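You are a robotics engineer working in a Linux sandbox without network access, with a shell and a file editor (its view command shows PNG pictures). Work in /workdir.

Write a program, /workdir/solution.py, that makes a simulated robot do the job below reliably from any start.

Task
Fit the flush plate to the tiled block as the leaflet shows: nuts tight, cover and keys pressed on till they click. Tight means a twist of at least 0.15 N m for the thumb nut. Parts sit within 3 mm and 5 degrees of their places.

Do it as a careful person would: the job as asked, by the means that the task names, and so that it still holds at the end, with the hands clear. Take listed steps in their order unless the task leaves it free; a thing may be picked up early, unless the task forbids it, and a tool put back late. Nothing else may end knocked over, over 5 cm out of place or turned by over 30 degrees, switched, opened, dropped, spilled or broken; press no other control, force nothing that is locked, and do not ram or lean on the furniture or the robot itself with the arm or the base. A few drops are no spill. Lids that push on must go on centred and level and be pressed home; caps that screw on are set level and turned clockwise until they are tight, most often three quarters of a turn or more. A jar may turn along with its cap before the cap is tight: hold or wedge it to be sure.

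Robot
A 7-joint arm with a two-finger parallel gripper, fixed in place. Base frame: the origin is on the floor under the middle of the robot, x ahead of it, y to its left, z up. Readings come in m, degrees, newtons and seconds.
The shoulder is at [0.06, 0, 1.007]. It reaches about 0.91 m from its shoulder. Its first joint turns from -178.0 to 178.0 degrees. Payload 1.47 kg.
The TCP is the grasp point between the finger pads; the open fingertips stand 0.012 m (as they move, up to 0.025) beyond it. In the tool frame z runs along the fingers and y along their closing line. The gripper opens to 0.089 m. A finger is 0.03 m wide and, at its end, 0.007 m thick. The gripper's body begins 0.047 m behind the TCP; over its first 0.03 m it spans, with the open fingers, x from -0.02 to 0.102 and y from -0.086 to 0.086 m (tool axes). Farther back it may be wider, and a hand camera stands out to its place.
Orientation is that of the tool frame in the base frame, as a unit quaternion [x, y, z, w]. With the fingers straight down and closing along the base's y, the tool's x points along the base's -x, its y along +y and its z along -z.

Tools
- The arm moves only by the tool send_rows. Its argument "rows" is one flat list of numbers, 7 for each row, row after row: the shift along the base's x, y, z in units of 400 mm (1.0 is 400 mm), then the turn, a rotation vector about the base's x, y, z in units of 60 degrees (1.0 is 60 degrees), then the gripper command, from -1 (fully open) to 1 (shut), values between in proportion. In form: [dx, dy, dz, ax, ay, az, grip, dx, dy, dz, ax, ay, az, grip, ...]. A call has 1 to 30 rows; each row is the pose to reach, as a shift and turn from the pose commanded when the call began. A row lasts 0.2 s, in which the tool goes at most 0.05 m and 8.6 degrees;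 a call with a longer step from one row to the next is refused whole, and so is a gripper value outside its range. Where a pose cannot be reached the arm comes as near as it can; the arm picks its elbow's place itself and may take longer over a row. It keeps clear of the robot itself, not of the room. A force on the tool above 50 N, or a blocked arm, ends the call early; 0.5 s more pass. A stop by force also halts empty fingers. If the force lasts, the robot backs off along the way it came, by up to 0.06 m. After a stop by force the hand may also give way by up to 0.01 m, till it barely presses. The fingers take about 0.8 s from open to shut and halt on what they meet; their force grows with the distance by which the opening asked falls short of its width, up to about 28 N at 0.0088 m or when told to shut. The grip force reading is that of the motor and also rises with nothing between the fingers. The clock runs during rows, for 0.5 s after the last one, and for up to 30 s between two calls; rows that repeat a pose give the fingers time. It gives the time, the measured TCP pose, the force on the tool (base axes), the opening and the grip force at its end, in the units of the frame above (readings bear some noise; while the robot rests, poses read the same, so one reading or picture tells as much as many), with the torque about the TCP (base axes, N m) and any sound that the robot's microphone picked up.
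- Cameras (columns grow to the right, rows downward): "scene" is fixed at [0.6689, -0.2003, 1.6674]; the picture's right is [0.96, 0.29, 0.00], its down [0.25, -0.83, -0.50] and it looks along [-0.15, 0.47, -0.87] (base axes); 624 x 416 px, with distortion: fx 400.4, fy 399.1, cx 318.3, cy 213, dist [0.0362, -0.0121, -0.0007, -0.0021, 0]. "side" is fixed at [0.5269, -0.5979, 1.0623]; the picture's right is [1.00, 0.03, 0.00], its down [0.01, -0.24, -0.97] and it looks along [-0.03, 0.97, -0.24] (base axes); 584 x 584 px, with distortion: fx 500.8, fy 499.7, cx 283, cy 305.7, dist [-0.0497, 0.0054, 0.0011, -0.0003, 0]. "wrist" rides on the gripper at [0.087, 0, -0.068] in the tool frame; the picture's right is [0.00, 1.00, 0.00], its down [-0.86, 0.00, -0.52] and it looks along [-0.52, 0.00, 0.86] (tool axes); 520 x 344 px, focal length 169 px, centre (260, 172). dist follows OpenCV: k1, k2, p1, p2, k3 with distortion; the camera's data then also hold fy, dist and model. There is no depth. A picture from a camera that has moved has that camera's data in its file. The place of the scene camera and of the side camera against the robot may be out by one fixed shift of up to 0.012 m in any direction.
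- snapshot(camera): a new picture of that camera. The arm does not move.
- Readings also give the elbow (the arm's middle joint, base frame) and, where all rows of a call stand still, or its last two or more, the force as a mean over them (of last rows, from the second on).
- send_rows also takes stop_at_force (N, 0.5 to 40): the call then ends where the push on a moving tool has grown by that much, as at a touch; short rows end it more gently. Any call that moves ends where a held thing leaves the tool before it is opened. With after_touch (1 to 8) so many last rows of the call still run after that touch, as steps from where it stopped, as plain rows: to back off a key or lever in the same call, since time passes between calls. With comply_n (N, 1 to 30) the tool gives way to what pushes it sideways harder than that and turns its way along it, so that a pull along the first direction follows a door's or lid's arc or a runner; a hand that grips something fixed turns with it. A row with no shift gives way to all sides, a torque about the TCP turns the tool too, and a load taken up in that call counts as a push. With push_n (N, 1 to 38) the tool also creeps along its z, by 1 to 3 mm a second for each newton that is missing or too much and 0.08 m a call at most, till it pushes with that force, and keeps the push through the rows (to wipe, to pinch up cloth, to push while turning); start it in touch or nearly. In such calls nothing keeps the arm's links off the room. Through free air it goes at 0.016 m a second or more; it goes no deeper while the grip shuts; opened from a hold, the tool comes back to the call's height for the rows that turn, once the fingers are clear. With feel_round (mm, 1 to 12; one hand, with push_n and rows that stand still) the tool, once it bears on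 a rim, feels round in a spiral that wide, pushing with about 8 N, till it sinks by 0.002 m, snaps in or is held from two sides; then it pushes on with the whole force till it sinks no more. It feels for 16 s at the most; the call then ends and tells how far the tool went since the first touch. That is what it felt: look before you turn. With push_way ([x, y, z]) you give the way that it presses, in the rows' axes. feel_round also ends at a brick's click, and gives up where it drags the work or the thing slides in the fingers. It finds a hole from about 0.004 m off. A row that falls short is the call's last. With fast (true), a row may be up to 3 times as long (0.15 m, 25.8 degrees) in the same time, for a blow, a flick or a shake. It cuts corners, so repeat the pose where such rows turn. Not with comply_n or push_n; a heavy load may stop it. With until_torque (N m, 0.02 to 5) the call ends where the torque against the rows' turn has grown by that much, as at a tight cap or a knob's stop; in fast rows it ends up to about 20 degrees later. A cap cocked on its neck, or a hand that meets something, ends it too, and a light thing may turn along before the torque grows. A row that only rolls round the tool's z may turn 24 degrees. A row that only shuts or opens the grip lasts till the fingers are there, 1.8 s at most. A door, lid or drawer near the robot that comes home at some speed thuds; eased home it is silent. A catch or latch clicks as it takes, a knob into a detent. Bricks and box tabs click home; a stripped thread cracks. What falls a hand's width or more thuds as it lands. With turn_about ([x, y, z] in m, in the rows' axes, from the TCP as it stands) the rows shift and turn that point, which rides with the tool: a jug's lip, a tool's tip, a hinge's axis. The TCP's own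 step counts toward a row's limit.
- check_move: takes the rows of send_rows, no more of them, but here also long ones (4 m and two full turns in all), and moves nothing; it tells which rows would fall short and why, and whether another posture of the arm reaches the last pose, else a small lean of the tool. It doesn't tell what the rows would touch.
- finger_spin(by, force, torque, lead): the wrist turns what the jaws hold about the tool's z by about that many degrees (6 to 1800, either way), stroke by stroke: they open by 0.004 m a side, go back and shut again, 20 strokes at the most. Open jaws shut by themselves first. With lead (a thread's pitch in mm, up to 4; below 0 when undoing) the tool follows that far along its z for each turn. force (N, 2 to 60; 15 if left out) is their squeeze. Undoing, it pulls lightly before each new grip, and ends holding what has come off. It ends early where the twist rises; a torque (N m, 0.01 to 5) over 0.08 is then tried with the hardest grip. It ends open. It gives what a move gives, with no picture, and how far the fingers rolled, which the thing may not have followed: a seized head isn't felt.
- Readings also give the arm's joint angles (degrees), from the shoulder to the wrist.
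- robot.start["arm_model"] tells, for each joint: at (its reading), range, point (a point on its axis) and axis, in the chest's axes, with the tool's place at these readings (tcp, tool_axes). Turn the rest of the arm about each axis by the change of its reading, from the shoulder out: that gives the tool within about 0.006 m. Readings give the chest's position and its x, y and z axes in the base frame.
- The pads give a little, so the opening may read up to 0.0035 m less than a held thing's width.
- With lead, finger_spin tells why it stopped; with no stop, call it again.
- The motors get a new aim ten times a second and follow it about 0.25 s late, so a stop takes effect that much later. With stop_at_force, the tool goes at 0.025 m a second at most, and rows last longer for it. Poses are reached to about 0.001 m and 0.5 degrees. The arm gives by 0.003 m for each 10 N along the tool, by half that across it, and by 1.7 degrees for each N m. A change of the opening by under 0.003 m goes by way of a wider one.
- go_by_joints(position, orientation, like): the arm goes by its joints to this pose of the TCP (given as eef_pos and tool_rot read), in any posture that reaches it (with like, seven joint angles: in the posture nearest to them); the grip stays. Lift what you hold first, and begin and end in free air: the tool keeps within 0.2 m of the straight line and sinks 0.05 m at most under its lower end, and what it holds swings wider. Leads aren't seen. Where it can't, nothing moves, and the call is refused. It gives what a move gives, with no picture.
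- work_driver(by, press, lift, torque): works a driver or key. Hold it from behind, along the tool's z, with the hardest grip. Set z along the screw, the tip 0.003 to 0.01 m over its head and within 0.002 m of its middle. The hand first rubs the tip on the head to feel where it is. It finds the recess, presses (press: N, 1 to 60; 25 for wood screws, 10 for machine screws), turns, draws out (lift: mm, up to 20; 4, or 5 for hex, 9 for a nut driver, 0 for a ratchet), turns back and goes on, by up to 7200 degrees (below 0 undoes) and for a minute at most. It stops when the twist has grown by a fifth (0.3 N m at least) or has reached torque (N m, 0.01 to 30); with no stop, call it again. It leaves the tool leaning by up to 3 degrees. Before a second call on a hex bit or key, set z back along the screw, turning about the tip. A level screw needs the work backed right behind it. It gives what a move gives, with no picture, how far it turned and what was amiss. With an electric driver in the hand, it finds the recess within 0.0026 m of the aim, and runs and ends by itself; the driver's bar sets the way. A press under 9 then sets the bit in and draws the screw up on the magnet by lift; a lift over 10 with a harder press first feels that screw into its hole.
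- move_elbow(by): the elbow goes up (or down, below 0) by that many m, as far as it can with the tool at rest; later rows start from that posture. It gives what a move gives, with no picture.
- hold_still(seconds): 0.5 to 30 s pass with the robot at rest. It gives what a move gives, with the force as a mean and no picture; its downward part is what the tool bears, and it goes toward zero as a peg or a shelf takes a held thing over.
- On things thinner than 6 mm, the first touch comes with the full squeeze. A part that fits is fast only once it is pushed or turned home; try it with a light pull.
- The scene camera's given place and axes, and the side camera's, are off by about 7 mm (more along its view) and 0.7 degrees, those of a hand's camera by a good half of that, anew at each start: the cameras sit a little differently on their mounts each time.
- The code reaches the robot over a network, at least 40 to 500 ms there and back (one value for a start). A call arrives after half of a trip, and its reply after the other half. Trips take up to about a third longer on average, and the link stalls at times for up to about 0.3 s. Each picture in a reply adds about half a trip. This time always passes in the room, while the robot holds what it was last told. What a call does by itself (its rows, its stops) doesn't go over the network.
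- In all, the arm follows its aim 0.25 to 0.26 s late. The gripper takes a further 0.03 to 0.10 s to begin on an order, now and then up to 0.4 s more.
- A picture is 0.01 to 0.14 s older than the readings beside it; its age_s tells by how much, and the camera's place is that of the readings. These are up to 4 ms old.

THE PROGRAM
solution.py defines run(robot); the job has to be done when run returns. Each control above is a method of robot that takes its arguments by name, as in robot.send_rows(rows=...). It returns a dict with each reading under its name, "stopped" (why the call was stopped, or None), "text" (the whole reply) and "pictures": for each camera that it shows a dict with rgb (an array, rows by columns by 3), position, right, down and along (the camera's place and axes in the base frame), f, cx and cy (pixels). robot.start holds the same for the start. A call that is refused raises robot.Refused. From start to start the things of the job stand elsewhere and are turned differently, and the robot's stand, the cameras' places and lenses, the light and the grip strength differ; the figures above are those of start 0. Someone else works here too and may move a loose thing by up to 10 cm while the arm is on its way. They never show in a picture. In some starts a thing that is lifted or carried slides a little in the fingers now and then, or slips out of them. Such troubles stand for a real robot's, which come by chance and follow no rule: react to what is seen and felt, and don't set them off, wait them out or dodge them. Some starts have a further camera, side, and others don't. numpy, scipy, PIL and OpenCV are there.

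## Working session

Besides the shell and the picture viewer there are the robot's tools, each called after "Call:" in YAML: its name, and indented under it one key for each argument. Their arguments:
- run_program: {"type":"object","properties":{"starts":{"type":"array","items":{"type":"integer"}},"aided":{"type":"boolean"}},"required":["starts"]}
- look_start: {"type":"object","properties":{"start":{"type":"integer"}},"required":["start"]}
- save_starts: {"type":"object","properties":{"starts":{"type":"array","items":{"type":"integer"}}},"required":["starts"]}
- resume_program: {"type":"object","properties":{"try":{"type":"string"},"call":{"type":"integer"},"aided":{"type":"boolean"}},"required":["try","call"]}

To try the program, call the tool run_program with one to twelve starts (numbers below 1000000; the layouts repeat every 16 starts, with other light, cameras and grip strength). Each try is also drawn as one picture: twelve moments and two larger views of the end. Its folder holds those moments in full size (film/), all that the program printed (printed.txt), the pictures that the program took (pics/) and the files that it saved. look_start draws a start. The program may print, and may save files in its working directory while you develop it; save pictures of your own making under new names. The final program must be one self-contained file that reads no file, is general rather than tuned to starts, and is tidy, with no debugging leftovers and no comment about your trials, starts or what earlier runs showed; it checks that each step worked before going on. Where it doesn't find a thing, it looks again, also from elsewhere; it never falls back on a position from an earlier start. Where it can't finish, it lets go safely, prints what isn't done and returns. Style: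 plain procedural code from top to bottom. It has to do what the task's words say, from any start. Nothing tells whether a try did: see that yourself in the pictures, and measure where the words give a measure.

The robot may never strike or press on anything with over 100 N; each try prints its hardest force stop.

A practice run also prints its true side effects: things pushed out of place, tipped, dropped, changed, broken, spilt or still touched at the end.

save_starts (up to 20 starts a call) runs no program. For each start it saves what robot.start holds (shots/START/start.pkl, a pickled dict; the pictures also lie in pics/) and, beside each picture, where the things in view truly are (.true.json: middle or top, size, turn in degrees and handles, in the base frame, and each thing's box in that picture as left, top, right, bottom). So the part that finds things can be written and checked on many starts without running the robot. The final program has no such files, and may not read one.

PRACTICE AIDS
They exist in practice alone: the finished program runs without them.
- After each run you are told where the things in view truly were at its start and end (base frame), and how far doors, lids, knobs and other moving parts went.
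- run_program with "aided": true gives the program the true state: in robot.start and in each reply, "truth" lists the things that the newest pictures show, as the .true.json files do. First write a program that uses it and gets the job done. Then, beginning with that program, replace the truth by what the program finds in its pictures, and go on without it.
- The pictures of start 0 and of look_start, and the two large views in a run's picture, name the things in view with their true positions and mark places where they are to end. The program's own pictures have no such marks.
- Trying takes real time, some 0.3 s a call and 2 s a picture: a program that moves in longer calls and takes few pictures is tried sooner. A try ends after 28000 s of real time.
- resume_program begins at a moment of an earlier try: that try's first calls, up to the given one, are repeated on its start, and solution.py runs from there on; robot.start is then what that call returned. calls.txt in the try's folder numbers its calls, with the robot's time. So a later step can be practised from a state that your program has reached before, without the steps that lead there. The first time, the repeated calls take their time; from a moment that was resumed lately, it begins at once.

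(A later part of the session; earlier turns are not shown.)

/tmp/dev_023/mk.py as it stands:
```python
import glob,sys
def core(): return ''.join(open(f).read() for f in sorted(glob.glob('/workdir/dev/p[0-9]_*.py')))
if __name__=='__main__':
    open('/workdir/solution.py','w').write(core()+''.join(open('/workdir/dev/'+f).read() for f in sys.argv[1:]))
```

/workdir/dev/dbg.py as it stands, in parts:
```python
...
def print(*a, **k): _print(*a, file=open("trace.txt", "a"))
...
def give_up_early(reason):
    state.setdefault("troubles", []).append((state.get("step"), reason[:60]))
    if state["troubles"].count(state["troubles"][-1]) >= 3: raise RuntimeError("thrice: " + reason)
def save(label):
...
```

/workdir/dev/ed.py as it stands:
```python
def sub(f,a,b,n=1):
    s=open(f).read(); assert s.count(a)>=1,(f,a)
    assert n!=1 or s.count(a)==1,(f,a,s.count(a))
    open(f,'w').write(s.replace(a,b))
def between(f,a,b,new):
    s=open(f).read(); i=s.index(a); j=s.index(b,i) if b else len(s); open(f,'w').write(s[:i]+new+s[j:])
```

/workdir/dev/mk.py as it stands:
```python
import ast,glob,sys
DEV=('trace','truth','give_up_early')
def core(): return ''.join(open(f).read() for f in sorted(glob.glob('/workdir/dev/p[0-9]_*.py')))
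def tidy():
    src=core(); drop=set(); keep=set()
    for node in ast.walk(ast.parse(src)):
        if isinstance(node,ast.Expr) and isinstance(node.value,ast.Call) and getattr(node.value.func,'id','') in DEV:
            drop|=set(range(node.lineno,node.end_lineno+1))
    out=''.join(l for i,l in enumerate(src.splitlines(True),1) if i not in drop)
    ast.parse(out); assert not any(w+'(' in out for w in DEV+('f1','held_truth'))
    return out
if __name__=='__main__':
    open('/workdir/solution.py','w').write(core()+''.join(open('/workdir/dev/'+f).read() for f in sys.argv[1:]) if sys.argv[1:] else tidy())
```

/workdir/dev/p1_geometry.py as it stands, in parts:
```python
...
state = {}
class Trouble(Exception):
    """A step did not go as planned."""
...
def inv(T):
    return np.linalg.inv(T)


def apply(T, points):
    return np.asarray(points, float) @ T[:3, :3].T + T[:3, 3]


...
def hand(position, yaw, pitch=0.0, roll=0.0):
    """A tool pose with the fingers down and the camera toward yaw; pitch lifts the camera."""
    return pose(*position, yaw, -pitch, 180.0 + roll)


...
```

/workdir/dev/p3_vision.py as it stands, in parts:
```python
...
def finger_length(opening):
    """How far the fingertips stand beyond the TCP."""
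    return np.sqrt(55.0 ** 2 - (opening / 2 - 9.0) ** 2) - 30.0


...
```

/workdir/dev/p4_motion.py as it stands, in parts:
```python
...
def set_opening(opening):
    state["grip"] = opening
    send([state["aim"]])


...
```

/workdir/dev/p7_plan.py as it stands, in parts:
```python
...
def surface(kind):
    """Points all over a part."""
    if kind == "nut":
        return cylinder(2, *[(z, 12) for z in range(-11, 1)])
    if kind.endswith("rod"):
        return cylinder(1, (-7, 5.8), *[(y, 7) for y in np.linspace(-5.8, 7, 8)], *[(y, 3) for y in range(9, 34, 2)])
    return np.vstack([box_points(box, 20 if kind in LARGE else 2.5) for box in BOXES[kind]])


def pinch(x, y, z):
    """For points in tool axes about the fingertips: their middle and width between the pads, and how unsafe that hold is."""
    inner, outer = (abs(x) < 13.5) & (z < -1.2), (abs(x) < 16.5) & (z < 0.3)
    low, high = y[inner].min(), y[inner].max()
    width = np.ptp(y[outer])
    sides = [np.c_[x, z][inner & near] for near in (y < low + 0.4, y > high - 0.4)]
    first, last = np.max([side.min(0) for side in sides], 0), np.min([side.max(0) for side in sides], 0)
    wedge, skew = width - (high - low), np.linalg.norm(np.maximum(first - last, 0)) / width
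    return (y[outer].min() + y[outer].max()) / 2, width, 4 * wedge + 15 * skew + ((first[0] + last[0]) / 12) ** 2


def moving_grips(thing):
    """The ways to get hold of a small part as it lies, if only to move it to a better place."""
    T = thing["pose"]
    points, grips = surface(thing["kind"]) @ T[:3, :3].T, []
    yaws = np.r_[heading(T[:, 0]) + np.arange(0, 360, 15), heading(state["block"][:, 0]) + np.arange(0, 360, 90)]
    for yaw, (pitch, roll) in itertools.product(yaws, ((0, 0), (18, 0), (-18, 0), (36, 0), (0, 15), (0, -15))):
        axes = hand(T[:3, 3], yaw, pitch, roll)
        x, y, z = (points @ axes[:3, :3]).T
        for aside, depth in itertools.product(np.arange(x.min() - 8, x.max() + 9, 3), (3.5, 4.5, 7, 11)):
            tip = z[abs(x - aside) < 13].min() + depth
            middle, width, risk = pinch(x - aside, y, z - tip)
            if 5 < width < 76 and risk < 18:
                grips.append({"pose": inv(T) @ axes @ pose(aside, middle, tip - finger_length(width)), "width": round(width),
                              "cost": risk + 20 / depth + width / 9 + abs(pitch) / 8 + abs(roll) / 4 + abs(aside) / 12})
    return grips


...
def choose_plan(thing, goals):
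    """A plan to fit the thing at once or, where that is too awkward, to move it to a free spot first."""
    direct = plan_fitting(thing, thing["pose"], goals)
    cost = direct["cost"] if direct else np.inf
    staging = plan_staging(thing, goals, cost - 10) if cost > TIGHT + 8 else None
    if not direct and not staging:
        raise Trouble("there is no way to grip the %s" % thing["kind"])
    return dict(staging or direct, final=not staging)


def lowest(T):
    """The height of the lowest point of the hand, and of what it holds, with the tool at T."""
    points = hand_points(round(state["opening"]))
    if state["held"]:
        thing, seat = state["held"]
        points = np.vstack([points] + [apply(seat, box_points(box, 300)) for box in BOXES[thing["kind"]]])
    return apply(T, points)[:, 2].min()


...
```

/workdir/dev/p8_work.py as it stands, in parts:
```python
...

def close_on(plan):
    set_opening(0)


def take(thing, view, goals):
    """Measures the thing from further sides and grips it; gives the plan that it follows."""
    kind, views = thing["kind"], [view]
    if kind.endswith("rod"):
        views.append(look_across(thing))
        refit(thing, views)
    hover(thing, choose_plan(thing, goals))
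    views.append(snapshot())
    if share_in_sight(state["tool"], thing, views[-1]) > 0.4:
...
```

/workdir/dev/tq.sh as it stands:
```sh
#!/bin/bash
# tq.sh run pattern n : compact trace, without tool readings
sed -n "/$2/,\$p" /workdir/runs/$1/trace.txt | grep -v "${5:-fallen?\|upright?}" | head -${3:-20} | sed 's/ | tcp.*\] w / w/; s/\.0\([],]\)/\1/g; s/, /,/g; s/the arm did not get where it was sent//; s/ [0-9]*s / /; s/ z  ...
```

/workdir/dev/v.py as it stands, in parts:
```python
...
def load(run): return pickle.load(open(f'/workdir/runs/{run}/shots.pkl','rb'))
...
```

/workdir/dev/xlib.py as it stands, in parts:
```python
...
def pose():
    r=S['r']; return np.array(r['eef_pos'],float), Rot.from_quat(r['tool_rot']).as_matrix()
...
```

Call:
run_program:
  starts: [65,71,74,75,70,73]
  aided: true

```text
start 65: the program ran to its end; ended at 1159 s after 719 calls; force stops 0; side effects: none; picture: runs/030_start65/film.png
truly, at the start (base frame, m): rocker middle [0.319, 0.096, 0.748], turned -179.0 degrees; push rod middle [0.381, -0.4, 0.753], turned -8.0 degrees; rocker middle [0.349, -0.029, 0.748], turned -7.0 degrees; push rod middle [0.297, -0.569, 0.747], turned -79.0 degrees; guide plate middle [0.393, 0.24, 0.754], turned -88.0 degrees; mounting frame middle [0.538, 0.187, 0.753], turned -88.0 degrees; thumb nut middle [0.297, -0.365, 0.745], turned 27.0 degrees; thumb nut middle [0.377, -0.359, 0.751], turned 20.0 degrees; cover plate middle [0.53, -0.4, 0.758], turned -90.0 degrees; large flush key middle [0.334, -0.196, 0.748], turned -35.0 degrees; small flush key middle [0.546, -0.594, 0.748], turned -113.0 degrees; tiled block middle [0.49, -0.105, 0.769], turned -90.0 degrees; flush plate leaflet middle [0.79,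 -0.159, 0.873], turned -95.0 degrees; rocker board middle [0.476, 0.185, 0.744], turned -88.0 degrees; key board middle [0.47, -0.4, 0.758], turned -90.0 degrees
truly, at the end (base frame, m): rocker middle [0.294, 0.031, 0.748], turned 175.0 degrees; push rod middle [0.381, -0.4, 0.753], turned -8.0 degrees; rocker middle [0.349, -0.029, 0.748], turned -7.0 degrees; push rod middle [0.375, -0.299, 0.753], turned 107.0 degrees; guide plate middle [0.393, 0.24, 0.754], turned -88.0 degrees; mounting frame middle [0.538, 0.187, 0.753], turned -88.0 degrees; thumb nut middle [0.38, 0.08, 0.751], turned -10.0 degrees; thumb nut middle [0.377, -0.359, 0.751], turned 20.0 degrees; cover plate middle [0.53, -0.4, 0.758], turned -90.0 degrees; large flush key middle [0.334, -0.196, 0.748], turned -35.0 degrees; small flush key middle [0.546, -0.594, 0.748], turned -113.0 degrees; key board middle [0.47, -0.4, 0.758], turned -90.0 degrees; tiled block middle [0.49, -0.105, 0.769], turned -90.0 degrees; teal mailer right front ear middle [0.568, -0.187, 0.483], turned to -0.0 degrees (shut 90.0, open 0.0); flush plate leaflet middle [0.79, -0.159, 0.873], turned -95.0 degrees; marble sample middle [0.628, -0.401, 0.496], turned -87.0 degrees
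truly, parts that move: teal mailer front wall turns from 90 (shut) to 0 (open) degrees: 0 at the start, 0 to 0 on the way, 0 at the end; teal mailer right front ear turns from 90 (shut) to 0 (open) degrees: -0 at the start, -0 to -0 on the way, -0 at the end; teal mailer left front ear turns from 90 (shut) to 0 (open) degrees: -0 at the start, -0 to -0 on the way, -0 at the end; teal mailer left wall top turns from 90 (shut) to 0 (open) degrees: 0 at the start, 0 to 0 on the way, 0 at the end; teal mailer left outer wall turns from 90 (shut) to 0 (open) degrees: 0 at the start, 0 to 0 on the way, 0 at the end; teal mailer right inner wall turns from 90 (shut) to 0 (open) degrees: 0 at the start, 0 to 0 on the way, 0 at the end
26 40

start 71: the program ran to its end; ended at 1091 s after 687 calls; force stops 0; side effects: none; picture: runs/030_start71/film.png
truly, at the start (base frame, m): rocker middle [0.235, 0.316, 0.748], turned -123.0 degrees; push rod middle [0.539, 0.003, 0.747], turned 9.0 degrees; rocker middle [0.34, 0.266, 0.748], turned 158.0 degrees; push rod middle [0.627, -0.078, 0.747], turned 45.0 degrees; guide plate middle [0.186, 0.524, 0.754], turned -46.0 degrees; mounting frame middle [0.329, 0.581, 0.753], turned -46.0 degrees; thumb nut middle [0.719, -0.13, 0.745], turned -130.0 degrees; thumb nut middle [0.884, 0.016, 0.745], turned -24.0 degrees; cover plate middle [0.728, 0.163, 0.758], turned -45.0 degrees; large flush key middle [0.592, 0.087, 0.754], turned 137.0 degrees; small flush key middle [0.457, 0.168, 0.748], turned 39.0 degrees; key board middle [0.686, 0.12, 0.758], turned -45.0 degrees; tiled block middle [0.491, 0.343, 0.769], turned -45.0 degrees
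truly, at the end (base frame, m): rocker middle [0.235, 0.316, 0.748], turned -123.0 degrees; push rod middle [0.297, 0.461, 0.753], turned 147.0 degrees; rocker middle [0.34, 0.266, 0.748], turned 158.0 degrees; push rod middle [0.627, -0.078, 0.747], turned 45.0 degrees; guide plate middle [0.186, 0.524, 0.754], turned -46.0 degrees; mounting frame middle [0.329, 0.582, 0.753], turned -46.0 degrees; thumb nut middle [0.33, 0.444, 0.751], turned -40.0 degrees; thumb nut middle [0.884, 0.016, 0.745], turned -24.0 degrees; cover plate middle [0.728, 0.163, 0.758], turned -45.0 degrees; large flush key middle [0.592, 0.087, 0.754], turned 137.0 degrees; small flush key middle [0.457, 0.168, 0.748], turned 39.0 degrees; rocker board middle [0.285, 0.539, 0.744], turned -46.0 degrees; tiled block middle [0.491, 0.343, 0.769], turned -45.0 degrees; teal mailer left front ear middle [0.432, 0.513, 0.483], turned to -0.0 degrees (shut 90.0, open 0.0); flush plate leaflet middle [0.695, 0.568, 0.873], turned -43.0 degrees; fingertip towel middle [0.191, 0.842, 0.763], its own corners [[0.241, 0.87, 0.743], [0.272, 0.778, 0.743], [0.216, 0.742, 0.743], [0.222, 0.922, 0.743]], 27% lying open
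truly, parts that move: teal mailer front wall turns from 90 (shut) to 0 (open) degrees: 0 at the start, 0 to 0 on the way, 0 at the end; teal mailer right front ear turns from 90 (shut) to 0 (open) degrees: -0 at the start, -0 to -0 on the way, -0 at the end; teal mailer left front ear turns from 90 (shut) to 0 (open) degrees: -0 at the start, -0 to -0 on the way, -0 at the end; teal mailer left wall top turns from 90 (shut) to 0 (open) degrees: 0 at the start, 0 to 0 on the way, 0 at the end; teal mailer left outer wall turns from 90 (shut) to 0 (open) degrees: 0 at the start, 0 to 0 on the way, 0 at the end; teal mailer left inner wall turns from 90 (shut) to 0 (open) degrees: 0 at the start, 0 to 0 on the way, 0 at the end
23 40

start 74: the program ran to its end; ended at 1190 s after 743 calls; force stops 1, the hardest at 50 N; side effects: none; picture: runs/030_start74/film.png
truly, at the start (base frame, m): rocker middle [0.28, 0.252, 0.748], turned -3.0 degrees; push rod middle [0.688, -0.13, 0.747], turned 124.0 degrees; rocker middle [0.087, 0.393, 0.748], turned -144.0 degrees; push rod middle [0.552, -0.015, 0.753], turned 121.0 degrees; guide plate middle [0.153, 0.489, 0.754], turned -46.0 degrees; mounting frame middle [0.296, 0.546, 0.753], turned -46.0 degrees; thumb nut middle [0.64, -0.16, 0.745], turned 69.0 degrees; thumb nut middle [0.612, -0.046, 0.751], turned -9.0 degrees; cover plate middle [0.693, 0.127, 0.758], turned -45.0 degrees; large flush key middle [0.528, 0.087, 0.754], turned -45.0 degrees; small flush key middle [0.806, -0.112, 0.748], turned 21.0 degrees; tiled block middle [0.456, 0.308, 0.769], turned -45.0 degrees; key board middle [0.651, 0.085, 0.758], turned -45.0 degrees
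truly, at the end (base frame, m): rocker middle [0.28, 0.252, 0.748], turned -3.0 degrees; push rod middle [0.567, 0.072, 0.753], turned -132.0 degrees; rocker middle [0.087, 0.393, 0.748], turned -144.0 degrees; push rod middle [0.552, -0.015, 0.753], turned 121.0 degrees; guide plate middle [0.153, 0.489, 0.754], turned -46.0 degrees; mounting frame middle [0.296, 0.546, 0.753], turned -46.0 degrees; thumb nut middle [0.64, -0.16, 0.745], turned 69.0 degrees; thumb nut middle [0.248, 0.371, 0.751], turned 39.0 degrees; cover plate middle [0.693, 0.127, 0.758], turned -45.0 degrees; large flush key middle [0.52, 0.095, 0.754], turned -43.0 degrees; small flush key middle [0.806, -0.112, 0.748], turned 21.0 degrees; key board middle [0.651, 0.085, 0.758], turned -45.0 degrees; tiled block middle [0.456, 0.308, 0.769], turned -45.0 degrees; blue pyjama top middle [0.971, 0.052, 0.769], its own corners (two of the hem, then the upper outer ends) [[1.019, 0.072, 0.742], [0.969, 0.03, 0.741], [0.925, -0.023, 0.741], [0.99, 0.125, 0.741]], the middle of its top edge [0.922, 0.024, 0.762], 20% lying open; flush plate leaflet middle [0.668, 0.52, 0.873], turned -45.0 degrees
22 40

start 75: the program ran to its end; ended at 1045 s after 704 calls; force stops 0; side effects: none; picture: runs/030_start75/film.png
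truly, at the start (base frame, m): rocker middle [0.188, 0.334, 0.748], turned -134.0 degrees; push rod middle [0.522, -0.042, 0.747], turned 112.0 degrees; rocker middle [0.291, 0.241, 0.748], turned -100.0 degrees; push rod middle [0.625, 0.321, 0.756], turned -29.0 degrees; guide plate middle [0.105, 0.531, 0.754], turned -47.0 degrees; mounting frame middle [0.25, 0.585, 0.753], turned -47.0 degrees; thumb nut middle [0.727, -0.026, 0.745], turned -131.0 degrees; thumb nut middle [0.661, -0.149, 0.745], turned -133.0 degrees; cover plate middle [0.658, 0.163, 0.758], turned -45.0 degrees; large flush key middle [0.718, -0.11, 0.748], turned 148.0 degrees; small flush key middle [0.393, 0.169, 0.748], turned 41.0 degrees; rocker board middle [0.204, 0.543, 0.744], turned -47.0 degrees; tiled block middle [0.421, 0.343, 0.769], turned -45.0 degrees
truly, at the end (base frame, m): rocker middle [0.188, 0.334, 0.748], turned -134.0 degrees; push rod middle [0.207, 0.425, 0.753], turned -129.0 degrees; rocker middle [0.291, 0.241, 0.748], turned -100.0 degrees; push rod middle [0.521, 0.426, 0.747], turned 140.0 degrees; guide plate middle [0.105, 0.531, 0.754], turned -47.0 degrees; mounting frame middle [0.25, 0.585, 0.753], turned -47.0 degrees; thumb nut middle [0.727, -0.026, 0.745], turned -131.0 degrees; thumb nut middle [0.529, 0.07, 0.751], turned -136.0 degrees; cover plate middle [0.658, 0.163, 0.758], turned -45.0 degrees; large flush key middle [0.718, -0.112, 0.748], turned 148.0 degrees; small flush key middle [0.393, 0.169, 0.748], turned 41.0 degrees; rocker board middle [0.204, 0.543, 0.744], turned -47.0 degrees; tiled block middle [0.421, 0.343, 0.769], turned -45.0 degrees; flush plate leaflet middle [0.628, 0.559, 0.873], turned -42.0 degrees; fingertip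 towel middle [0.12, 0.842, 0.763], its own corners [[0.171, 0.87, 0.743], [0.201, 0.778, 0.743], [0.146, 0.742, 0.743], [0.151, 0.922, 0.743]], 27% lying open
22 40

start 70: the program ran to its end; ended at 1079 s after 680 calls; force stops 1, the hardest at 50 N; side effects: none; picture: runs/030_start70/film.png
truly, at the start (base frame, m): rocker middle [0.306, 0.364, 0.748], turned 34.0 degrees; push rod middle [0.566, 0.038, 0.747], turned -136.0 degrees; rocker middle [0.306, 0.501, 0.754], turned -31.0 degrees; push rod middle [0.521, 0.141, 0.75], turned -71.0 degrees; guide plate middle [0.18, 0.609, 0.754], turned -50.0 degrees; mounting frame middle [0.327, 0.657, 0.753], turned -50.0 degrees; thumb nut middle [0.681, -0.063, 0.745], turned -129.0 degrees; thumb nut middle [0.813, 0.029, 0.745], turned -172.0 degrees; cover plate middle [0.728, 0.233, 0.758], turned -45.0 degrees; large flush key middle [0.412, 0.271, 0.748], turned 170.0 degrees; small flush key middle [0.617, 0.139, 0.754], turned -45.0 degrees; tiled block middle [0.491, 0.414, 0.769], turned -45.0 degrees; key board middle [0.686, 0.191, 0.758], turned -45.0 degrees
truly, at the end (base frame, m): rocker middle [0.306, 0.364, 0.748], turned 34.0 degrees; push rod middle [0.202, 0.502, 0.753], turned -78.0 degrees; rocker middle [0.303, 0.501, 0.754], turned -31.0 degrees; push rod middle [0.521, 0.141, 0.75], turned -71.0 degrees; guide plate middle [0.178, 0.609, 0.754], turned -50.0 degrees; mounting frame middle [0.325, 0.656, 0.753], turned -50.0 degrees; thumb nut middle [0.567, 0.2, 0.751], turned -62.0 degrees; thumb nut middle [0.813, 0.029, 0.745], turned -172.0 degrees; cover plate middle [0.728, 0.234, 0.758], turned -45.0 degrees; large flush key middle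 [0.412, 0.271, 0.748], turned 170.0 degrees; small flush key middle [0.617, 0.14, 0.754], turned -45.0 degrees; rocker board middle [0.277, 0.616, 0.744], turned -50.0 degrees; tiled block middle [0.491, 0.414, 0.769], turned -45.0 degrees; teal mailer left front ear middle [0.432, 0.584, 0.483], turned to -0.0 degrees (shut 90.0, open 0.0); fingertip towel middle [0.191, 0.913, 0.763], its own corners [[0.241, 0.941, 0.743], [0.272, 0.849, 0.743], [0.216, 0.812, 0.743], [0.222, 0.992, 0.743]], 27% lying open
truly, parts that move: teal mailer front wall turns from 90 (shut) to 0 (open) degrees: 0 at the start, 0 to 0 on the way, 0 at the end; teal mailer right front ear turns from 90 (shut) to 0 (open) degrees: -0 at the start, -0 to -0 on the way, -0 at the end; teal mailer left front ear turns from 90 (shut) to 0 (open) degrees: -0 at the start, -0 to -0 on the way, -0 at the end
21 40

start 73: the program ran to its end; ended at 1032 s after 681 calls; force stops 0; side effects: none; picture: runs/030_start73/film.png
truly, at the start (base frame, m): rocker middle [0.156, 0.488, 0.748], turned -132.0 degrees; push rod middle [0.704, 0.063, 0.753], turned 59.0 degrees; rocker middle [0.392, 0.294, 0.748], turned 117.0 degrees; push rod middle [0.586, 0.104, 0.756], turned -14.0 degrees; guide plate middle [0.195, 0.574, 0.754], turned -45.0 degrees; mounting frame middle [0.337, 0.634, 0.753], turned -45.0 degrees; thumb nut middle [0.59, 0.054, 0.745], turned 105.0 degrees; thumb nut middle [0.613, 0.009, 0.745], turned -176.0 degrees; cover plate middle [0.764, 0.198, 0.758], turned -45.0 degrees; large flush key middle [0.461, 0.221, 0.748], turned 97.0 degrees; small flush key middle [0.769, -0.07, 0.748], turned 56.0 degrees; tiled block middle [0.527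, 0.378, 0.769], turned -45.0 degrees; key board middle [0.721, 0.156, 0.758], turned -45.0 degrees
truly, at the end (base frame, m): rocker middle [0.156, 0.488, 0.748], turned -132.0 degrees; push rod middle [0.624, 0.109, 0.753], turned 41.0 degrees; rocker middle [0.392, 0.294, 0.748], turned 117.0 degrees; push rod middle [0.591, 0.101, 0.756], turned -13.0 degrees; guide plate middle [0.195, 0.574, 0.754], turned -45.0 degrees; mounting frame middle [0.337, 0.634, 0.753], turned -45.0 degrees; thumb nut middle [0.279, 0.454, 0.751], turned -150.0 degrees; thumb nut middle [0.613, 0.009, 0.745], turned -176.0 degrees; cover plate middle [0.767, 0.199, 0.758], turned -44.0 degrees; large flush key middle [0.461, 0.221, 0.748], turned 97.0 degrees; small flush key middle [0.769, -0.07, 0.748], turned 56.0 degrees; key board middle [0.726, 0.156, 0.758], turned -44.0 degrees; tiled block middle [0.527, 0.378, 0.769], turned -45.0 degrees; blue pyjama top middle [1.042, 0.123, 0.769], its own corners (two of the hem, then the upper outer ends) [[1.09, 0.143, 0.742], [1.04, 0.1, 0.741], [0.996, 0.048, 0.741], [1.061, 0.196, 0.741]], the middle of its top edge [0.993, 0.095, 0.762], 20% lying open; teal mailer right front ear middle [0.64, 0.375, 0.483], turned to -0.0 degrees (shut 90.0, open 0.0)
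truly, parts that move: teal mailer front wall turns from 90 (shut) to 0 (open) degrees: 0 at the start, 0 to 0 on the way, 0 at the end; teal mailer right front ear turns from 90 (shut) to 0 (open) degrees: -0 at the start, -0 to -0 on the way, -0 at the end; teal mailer left front ear turns from 90 (shut) to 0 (open) degrees: -0 at the start, -0 to -0 on the way, -0 at the end
17 40
```

```bash
cd /workdir/dev; cat > g1.py <<'E'
from dv import *
R=[]
for f in sorted(glob.glob('/workdir/runs/030*/grips.pkl')):
    with open(f,'rb') as h:
        while True:
            try: R.append(dict(pickle.load(h),run=f[-12:-10]))
            except EOFError: break
if __name__=='__main__':
  for kind in ('nut','rod'):
    for gentle in (False,True):
        rs=[r for r in R if r['kind'].endswith(kind) and r['gentle']==gentle]
        print(kind,'gentle' if gentle else 'full',*['%d-%d: %d/%d'%(lo,hi,sum(r['ok'] for r in rs if lo<=r['plan']['risk']<hi),sum(lo<=r['plan']['risk']<hi for r in rs)) for lo,hi in [(0,7),(7,10),(10,13),(13,16),(16,25)]])
E
OMP_NUM_THREADS=1 python3 g1.py; for r in 74 70; do grep -n -B6 -A2 "above 50\|50 N\|force on the tool is\|over 50" /workdir/runs/030_start$r/log.txt | cut -c1-200 | head -0; grep "TROUBLE" /workdir/runs/030_start$r/trace.txt | grep -v "did not close" | cut -c1-230; done
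```

```text
nut full 0-7: 9/10 7-10: 5/9 10-13: 10/13 13-16: 3/13 16-25: 0/14
nut gentle 0-7: 10/10 7-10: 4/7 10-13: 5/7 13-16: 8/18 16-25: 3/13
rod full 0-7: 13/13 7-10: 13/17 10-13: 9/16 13-16: 2/15 16-25: 3/9
rod gentle 0-7: 11/12 7-10: 7/7 10-13: 9/12 13-16: 6/14 16-25: 1/11
#50 99s TROUBLE the nut is not where it was | tcp [-197.5, -83.3, 18.3] F [0.3, -0.3, -0.2] w 34.2  
#219 359s TROUBLE the arm did not get where it was sent (stopped in row 2: the held thing left the tool; the commanded pose is now the measured one) | tcp [-197.1, -99.2, -0.8] F [-1.4, 0.6, 0.7] w 13.0 stopped in row 2: the held 
#232 380s TROUBLE the arm did not get where it was sent (stopped in row 2: the held thing left the tool; the commanded pose is now the measured one) | tcp [-190.7, -120.6, -2.3] F [-0.5, 0.3, -0.2] w 15.6 stopped in row 2: the hel
#416 660s TROUBLE the arm did not get where it was sent (stopped in row 1: the held thing left the tool; the commanded pose is now the measured one) | tcp [281.6, -92.4, -5.7] F [0.4, 0.1, 0.4] w 35.6 stopped in row 1: the held th
#430 686s TROUBLE the arm did not get where it was sent (stopped in row 2: the force on the tool passed its limit at 50 N (the readings are from after the stop); the commanded pose is now the measured one) | tcp [273.7, -74.1, 0.6
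#643 1028s TROUBLE the red rod is not where it was | tcp [249.5, -86.2, 20.8] F [0.3, 0.4, -0.5] w 30.2  
#710 1141s TROUBLE the arm did not get where it was sent (stopped in row 2: the held thing left the tool; the commanded pose is now the measured one) | tcp [243.0, -83.9, 1.2] F [0.0, 0.6, -1.3] w 9.5 stopped in row 2: the held th
#224 354s TROUBLE the arm did not get where it was sent (stopped in row 5: the held thing left the tool; the commanded pose is now the measured one) | tcp [191.2, -92.7, 8.2] F [0.0, 0.3, 0.0] w 19.1 stopped in row 5: the held thi
#629 999s TROUBLE the arm did not get where it was sent (stopped in row 2: the held thing left the tool; the commanded pose is now the measured one) | tcp [-238.6, -135.6, 3.7] F [0.4, -0.2, 0.2] w 13.1 stopped in row 2: the held 
```

```bash
cd /workdir/dev; ./tq.sh 030_start74 "^#42[0-9]" 12 190; grep -n "limit at 50" /workdir/runs/030_start70/log.txt | cut -c1-20; n=$(grep -B1 "limit at 50" /workdir/runs/030_start70/log.txt | head -1 | cut -d' ' -f1); echo $n; grep -A1 "^$n " /workdir/runs/030_start70/log.txt | cut -c1-330;  m=${n#\#}; awk -v m=$m '{k=substr($1,2)+0; if(k>=m-8&&k<=m+3)print}' /workdir/runs/030_start70/trace.txt | cut -c1-230
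```

```text
#420 locate red rod [285.5,-79.6,-33.3] [141.7,0,-1.7] 4 0.27 w88.9  
#422 refit red rod [285.4,-79.8,-33.3] [141.4,0,-0] 0.99 w88.9  
   truth push rod [276.1,-90.8,-33.2] yaw 142.1 tilt 91
#424 refit red rod [285.6,-79.7,-33.3] [141.8,0,1.1] 0.86 w27.6  
   truth push rod [276.1,-90.8,-33.2] yaw 142.1 tilt 91
#424 plan False 4.27 16 6 [153.5,0,-0] [12.8,2.7,3.5] [285.4,-79.8,-33.3] [141.4,0,0] w27.6  
#428 down [273.9,-74,-4.8] [153.5,0,180] w27.6  
#430 GRIP False False 14.55 [11.7,0,0,13,3.5] 16 13.9 w0.0 stopped in row 2: the force on the tool  
#430 TROUBLE  (stopped in row 2: the force on the tool passed its limit at 50 N (the readings are from after the stop); the commanded pose is now the measured one) w0.0 stopped in row 2: the
#434 locate red rod [285.7,-76.4,-33.3] [152.2,0,-1.8] 4 0.28 w88.8  
#436 refit red rod [285.4,-76.7,-33.3] [152.5,0,0.6] 0.99 w88.8  
   truth push rod [278.9,-89.3,-33.2] yaw 153.1 tilt 91
306:   time_s: 271.7
#169
#169 send_rows {'rows': 1} [nut]
   time_s: 271.7 | eef_pos: [0.5674, 0.2188, 0.7814] | tool_rot: [0.399, 0.917, -0.001, -0.002] | force: [-0.2, 0.1, -0.3] | mean force: [-0.72, 0.11, 2.02] | torque: [0.0, -0.03, -0.01] | width: 0.0 | grasp_force: 20.6 | joint angles: [4.8, 32.0, 20.2, 108.0, -15.5, 42.9, -99.2] | elbow: [0.2545, 0.0351, 1.2276] | joints allow 
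#162 260s locate nut [177.8, -84.0, -29.3] [44.5, 0.0, 0.0] 1 0.2 | tcp [176.5, -129.0, 76.5] F [0.5, 0.3, -1.0] w 88.7  
#164 265s refit nut [177.8, -84.1, -28.9] [44.5, -0.1, -0.0] 0.82 | tcp [192.0, -83.7, 21.4] F [-0.1, 1.2, 0.4] w 36.2  
#164 265s plan False 4.49 24 6 [178.1, 0.0, -0.0] [9.5, -10.0, -2.5] [177.8, -84.0, -29.3] [44.5, 0.0, 0.0] | tcp [192.0, -83.7, 21.4] F [-0.1, 1.2, 0.4] w 36.2  
#168 270s down [191.5, -84.5, -6.5] [178.1, 0.0, 180.0] | tcp [190.9, -84.0, -6.3] F [-0.1, -1.2, 0.1] w 36.2  
#169 272s GRIP False False 14.99 [133.5, 0.0, 0.0, -13.7, 2.5] 24 0.0 | tcp [191.4, -84.0, -4.8] F [-0.7, 0.1, 2.0] w 0.0 stopped in row 1: the force on the tool  
#169 272s TROUBLE the fingers did not close on the nut | tcp [191.4, -84.0, -4.8] F [-0.7, 0.1, 2.0] w 0.0 stopped in row 1: the force on the tool  
```

```bash
cd /workdir/dev; cat > g2.py <<'E'
from g1 import *
from scipy.optimize import minimize
from scipy.stats import rankdata
def auc(s,y): r=rankdata(s); return (r[y].sum()-y.sum()*(y.sum()+1)/2)/y.sum()/(~y).sum()
y=np.array([r['ok'] for r in R],bool)
def pts(r,actual=False):
    p=r['plan']; G=inv(r['thing'])@r['tool'] if actual else p['pose']
    return apply(inv(G@pose(z=finger_length(p['width']))),surface(r['kind'])).T
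def feats(r,mx,mz,actual=False):
    x,y,z=pts(r,actual)
    inner,outer=(abs(x)<mx)&(z<-mz),(abs(x)<16.5)&(z<0.3)
    if inner.sum()<2: return [15,1,1,1]
    low,high=y[inner].min(),y[inner].max(); width=np.ptp(y[outer])
    sides=[np.c_[x,z][inner&near] for near in (y<low+0.4,y>high-0.4)]
    first,last=np.max([s.min(0) for s in sides],0),np.min([s.max(0) for s in sides],0)
    d=np.maximum(first-last,0)/width
    return [width-(high-low),d[0],d[1],((first[0]+last[0])/12)**2]
def fit(X):
    X=np.c_[np.ones(len(X)),X]
    f=lambda w:(np.logaddexp(0,X@w)-y*(X@w)).sum()+0.01*w@w
    o=minimize(f,np.zeros(X.shape[1])); return o.x,o.fun,auc(X@o.x,y)
if __name__=='__main__':
  print('old',auc(-np.array([r['plan']['risk'] for r in R]),y))
  for actual in (False,True):
   for mx in (13.5,12):
    for mz in (1.2,2,2.6,3.2):
      F=np.array([feats(r,mx,mz,actual) for r in R]); F[:,0]=np.minimum(F[:,0],5)
      X=np.c_[F,[20/r['plan']['par'][4] for r in R],[r['gentle'] for r in R],[r['kind']=='nut' for r in R],[abs(r['plan']['par'][1])/18 for r in R],[abs(r['plan']['par'][2])/15 for r in R]]
      w,l,a=fit(X); print(actual,mx,mz,np.round(w,1),round(l),round(a,2))
E
OMP_NUM_THREADS=1 python3 g2.py
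```

```text
old 0.8343021219973388
False 13.5 1.2 [ 5.6 -1.6 -2.2  0.3  0.1 -0.8  0.8 -0.5 -0.6 -2.2] 96 0.9
False 13.5 2 [ 5.1 -0.9 -2.3  0.5  0.1 -0.7  0.6 -0.6 -0.2 -1.6] 98 0.89
False 13.5 2.6 [ 4.9 -0.9 -2.9  4.2 -0.1 -0.4  0.8 -0.8 -0.1 -1.3] 94 0.91
False 13.5 3.2 [ 5.8 -0.9 -1.8  2.8 -0.1 -0.4  0.6 -0.9 -0.  -0.9] 96 0.9
False 12 1.2 [ 5.2 -0.8 -3.9  2.4  0.3 -0.8  0.7 -0.4 -0.8 -2.6] 104 0.88
False 12 2 [ 5.5 -0.8 -2.2  8.   0.2 -0.8  0.8 -0.4 -0.6 -2.1] 97 0.9
False 12 2.6 [ 5.6 -0.9 -3.4  5.3  0.  -0.5  0.9 -0.6 -0.3 -1.6] 95 0.9
False 12 3.2 [ 6.  -0.9 -2.3  3.4  0.  -0.4  0.6 -0.7 -0.2 -1.1] 100 0.88
True 13.5 1.2 [ 4.8 -0.8 -3.3  0.9  0.1 -0.7  0.6 -0.8 -0.7 -2.6] 110 0.87
True 13.5 2 [ 5.  -0.8 -4.4  3.2  0.  -0.6  0.8 -0.9 -0.3 -1.8] 98 0.9
True 13.5 2.6 [ 5.2 -0.8 -3.4  4.2 -0.  -0.5  0.6 -1.1 -0.4 -1.5] 95 0.91
True 13.5 3.2 [ 6.  -1.  -3.3  4.4 -0.1 -0.3  0.7 -1.3 -0.1 -1. ] 89 0.91
True 12 1.2 [ 5.2 -0.6 -4.6 -1.5  0.2 -0.7  0.5 -0.7 -0.9 -2.9] 108 0.87
True 12 2 [ 5.2 -0.7 -4.6  1.3  0.2 -0.7  0.7 -0.7 -0.6 -2.1] 99 0.89
True 12 2.6 [ 5.8 -0.8 -3.3  5.1  0.2 -0.6  0.6 -0.9 -0.5 -1.9] 92 0.91
True 12 3.2 [ 6.3 -1.1 -3.6  4.6  0.1 -0.4  0.7 -1.  -0.2 -1.2] 88 0.91
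```

```bash
cd /workdir/dev; cat > g3.py <<'E'
from g2 import *
F=np.array([feats(r,13.5,2.6) for r in R]); P=np.array([r['plan']['par'] for r in R])
for name,X in [('a',np.c_[np.minimum(F[:,0],5),F[:,1],20/P[:,4],abs(P[:,2])/15]),('b',np.c_[np.minimum(F[:,0],5),F[:,1],abs(P[:,2])/15]),('c',np.c_[np.minimum(F[:,0],5),F[:,1],20/P[:,4],abs(P[:,2])/15,abs(P[:,1])/18,[r['plan']['width']/10 for r in R]])]:
    w,l,a=fit(X); print(name,np.round(w,2),round(l),round(a,3))
risk=5*F[:,0]+14*F[:,1]+36/P[:,4]+abs(P[:,2])/2.5
for lo,hi in [(0,8),(8,12),(12,16),(16,20),(20,24),(24,28),(28,35),(35,200)]:
    m=(risk>=lo)&(risk<hi); g=np.array([r['gentle'] for r in R]); print(lo,hi,y[m&g].sum(),(m&g).sum(),'|',y[m&~g].sum(),(m&~g).sum())
print('fails')
for r,k,f in zip(R,risk,F):
    if k<18 and not r['ok']: print(r['run'],r['kind'],r['gentle'],r['plan']['par'],r['plan']['width'],round(r['closed'],1),round(k),np.round(f,2))
print('cap grips')
for r,k,f in sorted(zip(R,risk,F),key=lambda t:abs(abs(t[0]['plan']['par'][0])-90),reverse=True):
    if 'rod' in r['kind'] and abs(abs(r['plan']['par'][0])-90)>50 and r['plan']['width']<20: print(int(r['ok']),int(r['gentle']),r['plan']['par'],r['plan']['width'],round(r['closed'],1),round(k),end=' | ')
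E
OMP_NUM_THREADS=1 python3 g3.py
```

```text
a [ 3.47 -0.84 -0.03 -0.18 -1.05] 102 0.889
b [ 2.88 -0.88 -0.43 -0.84] 102 0.889
c [ 3.03 -0.85 -0.04 -0.15 -0.98 -0.    0.18] 101 0.888
0 8 16 17 | 16 17
8 12 10 10 | 14 14
12 16 13 14 | 15 19
16 20 8 8 | 7 13
20 24 5 8 | 3 7
24 28 5 10 | 5 13
28 35 0 8 | 1 6
35 200 7 36 | 6 40
fails
65 nut False [-2.6, 0.0, 0.0, 16.5, 9.0] 24 0.0 13 [1.62 0.08 0.   3.95]
70 nut False [-79.5, 0.0, 0.0, 16.2, 7.0] 24 0.0 14 [1.62 0.05 0.   3.72]
71 nut False [-174.4, 0.0, -7.0, 15.3, 5.5] 24 0.1 17 [1.17 0.09 0.03 4.12]
73 nut False [10.1, 0.0, -7.0, 9.7, 5.5] 24 0.0 13 [0.51 0.04 0.04 3.52]
73 red rod False [2.6, 0.0, 0.0, 16.7, 7.0] 40 0.1 6 [0.17 0.   0.02 4.68]
74 red rod True [-0.5, -18.0, 0.0, -13.1, 7.0] 40 40.9 5 [0.02 0.   0.   4.24]
75 nut True [81.5, 36.0, 0.0, 15.9, 9.0] 24 18.0 12 [1.62 0.   0.   4.44]
75 nut False [-94.7, 18.0, 0.0, -15.7, 5.5] 24 22.1 16 [1.77 0.04 0.01 3.57]
75 nut False [95.8, 0.0, 0.0, -16.2, 4.5] 24 0.0 16 [1.62 0.03 0.   3.75]
cap grips
1 0 [1.8, 0.0, 15.0, 14.0, 5.5] 15 14.5 26 | 1 0 [2.3, 0.0, 7.0, 4.5, 4.5] 15 14.6 13 | 1 0 [-177.0, 0.0, -7.0, -2.0, 5.5] 16 14.0 18 | 1 1 [3.2, 0.0, 7.0, 7.4, 4.5] 15 14.4 13 | 0 0 [3.3, 18.0, 0.0, 9.0, 3.5] 15 0.0 18 | 1 0 [-176.0, -18.0, 0.0, -14.3, 3.5] 14 14.3 18 | 1 1 [4.1, 0.0, 7.0, -7.9, 3.5] 15 14.1 48 | 1 1 [-175.5, 0.0, -15.0, -1.0, 5.5] 15 14.4 27 | 0 1 [5.1, -18.0, 0.0, -3.3, 2.5] 15 0.0 103 | 0 0 [5.8, 0.0, 0.0, 10.0, 3.5] 15 0.0 20 | 0 0 [6.0, 0.0, 0.0, -12.3, 2.5] 15 0.3 103 | 1 0 [6.5, 0.0, 7.0, -10.2, 5.5] 17 14.4 19 | 1 1 [-6.6, -18.0, 0.0, -14.4, 3.5] 15 14.5 18 | 1 1 [-6.9, 0.0, 7.0, 12.4, 4.5] 15 14.3 14 | 0 0 [173.0, 0.0, -7.0, -7.3, 3.5] 15 0.0 50 | 0 0 [8.7, 18.0, 0.0, -6.0, 2.5] 15 0.1 103 | 1 0 [-9.3, 0.0, 0.0, -9.2, 3.5] 15 14.6 22 | 0 0 [-170.7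, 0.0, 0.0, -6.4, 3.5] 15 12.8 21 | 1 0 [-170.1, 0.0, 15.0, 17.8, 7.0] 17 14.3 23 | 1 0 [169.6, 0.0, -15.0, 14.0, 5.5] 16 14.4 19 | 0 0 [11.7, 0.0, 0.0, 13.0, 3.5] 16 13.9 22 | 1 0 [168.2, 18.0, 0.0, 0.3, 3.5] 16 14.2 24 | 0 0 [166.1, 0.0, -15.0, -6.0, 4.5] 16 0.1 51 | 0 0 [-166.1, -18.0, 0.0, -5.1, 2.5] 15 0.1 103 | 0 0 [-165.0, 0.0, 0.0, -4.5, 3.5] 16 13.7 25 | 1 0 [-164.9, 0.0, 0.0, -11.4, 3.5] 16 14.1 25 | 1 0 [-164.4, 18.0, 0.0, 17.8, 9.0] 16 14.8 8 | 0 0 [15.7, 0.0, 0.0, -9.0, 2.5] 16 3.1 103 | 0 1 [16.8, 0.0, 15.0, 1.2, 4.5] 17 0.0 52 | 0 0 [161.4, 0.0, -15.0, -4.9, 5.5] 17 0.0 32 | 0 1 [-20.2, 0.0, 15.0, 10.8, 4.5] 17 1.5 53 | 0 0 [24.4, 0.0, 0.0, -6.4, 2.5] 16 0.4 103 | 0 0 [-151.5, 0.0, 7.0, 13.3, 3.5] 17 0.0 42 | 0 1 [-149.9, 0.0, -7.0, 8.3, 4.5] 17 15.7 25 | 0 1 [32.4, 0.0, 7.0, -12.1, 4.5] 17 16.0 33 | 0 1 [-35.9, 0.0, 0.0, 14.6, 7.0] 19 0.0 24 | 1 1 [-144.1, 0.0, 0.0, -10.6, 3.5] 17 17.1 39 | 0 1 [-38.4, 0.0, 7.0, -7.6, 3.5] 17 0.1 55 | 
```

```bash
cd /workdir/dev; python3 - <<'E'
from ed import *
sub('p7_plan.py','inner, outer = (abs(x) < 13.5) & (z < -1.2),','inner, outer = (abs(x) < 12.5) & (z < -2.6),')
sub('p7_plan.py','width, 4 * wedge + 15 * skew + ((first[0] + last[0]) / 12) ** 2','width, 5 * wedge + 14 * skew + ((first[0] + last[0]) / 12) ** 2')
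between('p7_plan.py','    for yaw, (pitch, roll) in itertools.product(yaws','    return grips','''    leans = ((0, 0), (18, 0), (-18, 0), (36, 0), (0, 7), (0, -7), (0, 15), (0, -15))
    for yaw, (pitch, roll) in itertools.product(yaws, leans):
        axes = hand(T[:3, 3], yaw, pitch, roll)
        x, y, z = (points @ axes[:3, :3]).T
        for aside, depth in itertools.product(np.arange(x.min() - 8, x.max() + 9, 3), (3.5, 4.5, 5.5, 7, 11)):
            tip = z[abs(x - aside) < 12.5].min() + depth
            middle, width, risk = pinch(x - aside, y, z - tip)
            if 5 < width < 76 and risk < 24:
                grips.append({"pose": inv(T) @ axes @ pose(aside, middle, tip - finger_length(width)), "width": round(width),
                              "cost": risk + 30 / depth + width / 9 + abs(pitch) / 8 + abs(roll) / 2.5 + abs(aside) / 12})
''')
between('p7_plan.py','    if not direct and not staging:','def lowest','''    if staging and staging["cost"] < cost + 20:
        return dict(staging, final=False)
    if direct:
        return dict(direct, final=True)
    raise Trouble("there is no way to grip the %s" % thing["kind"])


''')
between('p8_work.py','def close_on(plan):','def take(','''def close_on(plan):
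    """Shuts the fingers hard on a part that is to be fitted; step by step and lightly on one held by an edge."""
    width = 0 if plan["final"] or plan["width"] < 8 else plan["width"]
    set_opening(max(0, width - 5))
    while state["grip"] > 0 and state["opening"] < state["grip"] + 4:
        set_opening(max(0, state["opening"] - 5))


''')
E
(OMP_NUM_THREADS=1 timeout 500 python3 lay4.py 0 1 2 3 4 5 6 7 > /tmp/l1.txt 2>&1 &); OMP_NUM_THREADS=1 timeout 500 python3 lay4.py 8 9 10 11 12 13 14 15 > /tmp/l2.txt 2>&1; sleep 5; cat /tmp/l1.txt /tmp/l2.txt | sed -E 's/ [a-z]{3}:[0-9]+( |$)/ /g; s/ [a-z]{3}:[0-9]+( |$)/ /g; s/ [a-z]{3}:[0-9]+( |$)/ /g;s/ [a-z]{3}:[0-9]+( |$)/ /g'
```

```text
0 nut:S31(w24 sp6 ypr[0,36,0] tip[1,6,1])(6s) 
1 sma:S28(w37 sp6 ypr[67,18,0] tip[0,4,-7])(4s)
2 nut:S25(w24 sp6 ypr[90,0,0] tip[2,-5,-7])(7s) red:S34(w41 sp6 ypr[19,0,0] tip[-4,14,-4])(5s) 
3 red:S37(w40 sp6 ypr[5,0,0] tip[12,13,-4])(6s) blu:S32(w6 sp6 ypr[104,0,0] tip[0,26,-4])(4s) 
4 nut:S28(w24 sp6 ypr[0,18,0] tip[0,-9,-3])(6s) red:S33(w14 sp6 ypr[-31,18,0] tip[0,-2,-2])(4s) 
5 roc:S23(w16 sp6 ypr[81,0,0] tip[0,-2,-11])(5s) nut:S23(w24 sp6 ypr[38,0,0] tip[-1,1,-7])(5s) red:S31(w14 sp6 ypr[29,0,0] tip[0,0,-4])(4s) 
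6 nut:S25(w24 sp6 ypr[53,18,0] tip[-2,0,-3])(5s) blu:S33(w14 sp6 ypr[64,0,0] tip[0,-6,-4])(4s) 
7 nut:S27(w24 sp6 ypr[51,36,0] tip[4,2,-2])(5s) 
8 red:S46(w14 sp4 ypr[156,0,0] tip[-6,0,4])(15s) blu:S38(w39 sp6 ypr[90,0,0] tip[5,15,-4])(5s) 
9 roc:S23(w16 sp6 ypr[72,0,0] tip[0,-1,-11])(5s) red:S33(w41 sp6 ypr[90,0,0] tip[-1,13,-4])(4s) 
10 sma:S29(w37 sp6 ypr[-24,18,0] tip[0,-1,-7])(4s)
11 blu:S35(w14 sp6 ypr[-74,0,0] tip[0,14,-4])(4s) 
12 nut:S33(w24 sp6 ypr[90,0,7] tip[-1,1,-4])(12s) red:S32(w14 sp6 ypr[47,18,0] tip[0,-2,-2])(5s) blu:S29(w14 sp6 ypr[44,0,0] tip[0,-1,-4])(4s) 
13 nut:S27(w24 sp6 ypr[48,36,0] tip[-1,5,-2])(5s) red:S33(w14 sp6 ypr[-173,0,0] tip[0,11,-1])(6s) blu:S43(w41 sp6 ypr[160,0,-7] tip[-4,14,-1])(11s) 
14 nut:S28(w24 sp6 ypr[0,18,0] tip[-8,3,-3])(9s) nut:S27(w24 sp6 ypr[41,36,0] tip[5,0,-2])(7s) red:S32(w14 sp6 ypr[37,0,0] tip[0,0,-4])(5s) blu:S36(w14 sp4 ypr[151,0,0] tip[0,11,-4])(5s) 
15 nut:S23(w24 sp6 ypr[56,0,0] tip[0,-1,-7])(6s) red:S31(w14 sp6 ypr[52,0,0] tip[0,0,-4])(4s) blu:S32(w14 sp6 ypr[32,0,0] tip[0,0,-4])(4s) lar:S29(w51 sp6 ypr[70,18,0] tip[0,4,-7])(6s) 
```

```bash
cd /workdir/dev; cat > g4.py <<'E'
from g2 import *
for r in R:
    f=feats(r,12.5,2.6); P=r['plan']['par']; r['k']=5*f[0]+14*f[1]+f[3]+30/P[4]+abs(P[2])/2.5
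for name,sel in (('long',lambda r:'rod' in r['kind'] and r['plan']['width']>20),('shaft',lambda r:'rod' in r['kind'] and r['plan']['width']<10)):
    print(name,*['%d%s k%.0f %s w%d>%.0f|'%(r['ok'],'g' if r['gentle'] else '',r['k'],[round(p) for p in r['plan']['par']],r['plan']['width'],r['closed']) for r in sorted(R,key=lambda r:r['k']) if sel(r) and r['k']<24])
for lo,hi in [(0,8),(8,12),(12,16),(16,20),(20,24),(24,28),(28,35),(35,200)]:
    m=[r['ok'] for r in R if lo<=r['k']<hi]; print(lo,hi,sum(m),len(m),end='; ')
E
OMP_NUM_THREADS=1 python3 g4.py
```

```text
long 1g k3 [-170, 0, 0, -4, 11] w41>43| 1 k4 [-12, 0, 0, -4, 9] w41>42| 1 k5 [165, 0, 0, 13, 11] w41>42| 1g k5 [-14, 36, 0, 5, 9] w41>42| 1g k6 [-170, -18, 0, -4, 9] w41>16| 1 k6 [-1, 0, -7, 2, 11] w41>42| 1 k6 [-2, 36, 0, 9, 9] w40>42| 1g k6 [6, 0, 0, 1, 7] w41>14| 1g k6 [1, 0, 0, -7, 7] w40>42| 0g k8 [0, -18, 0, -13, 7] w40>41| 1g k8 [6, 0, -7, -3, 7] w41>42| 1g k17 [-138, 0, 7, 9, 11] w21>20| 1g k18 [-158, 18, 0, 1, 6] w40>41| 1g k20 [164, 0, 7, -7, 9] w41>18| 0 k21 [10, 0, -7, 10, 4] w41>0|
shaft 1 k9 [86, 0, 0, 43, 7] w6>6| 1 k12 [95, 0, 7, 42, 7] w6>6| 1 k12 [-87, 0, 0, -32, 4] w7>6| 1g k13 [89, 0, -7, 33, 4] w6>6| 1g k16 [-87, 0, 0, -30, 4] w7>6| 1 k16 [-94, 0, 15, -40, 6] w7>6|
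0 8 24 24; 8 12 23 24; 12 16 14 16; 16 20 18 22; 20 24 17 27; 24 28 14 22; 28 35 4 21; 35 200 17 84; 
```

```bash
cd /workdir/dev; python3 - <<'E'
from ed import *
sub('p7_plan.py','*[(y, 3) for y in range(9, 34, 2)])','*[(y, 3) for y in range(9, 32, 2)], (33, 2.4), (35.3, 1.6))')
sub('dbg.py','>= 3: raise RuntimeError("thrice: "','>= 4: raise RuntimeError("often: "')
E
OMP_NUM_THREADS=1 python3 lay4.py 8 13 | cut -c1-260; python3 mk.py dbg.py x7.py
```

```text
8 roc:11 roc:11 gui:8 fra:9 nut:8 nut:8 red:S46(w14 sp4 ypr[156,0,0] tip[-6,0,4])(19s) blu:S38(w43 sp6 ypr[76,0,0] tip[12,17,-4])(7s) cov:9 lar:10 sma:10
13 roc:11 roc:9 gui:8 fra:10 nut:S27(w24 sp6 ypr[48,36,0] tip[-1,5,-2])(7s) nut:8 red:S33(w14 sp6 ypr[-173,0,0] tip[0,10,-1])(8s) blu:S44(w43 sp6 ypr[160,0,-7] tip[-3,14,-1])(12s) cov:9 lar:10 sma:11
```

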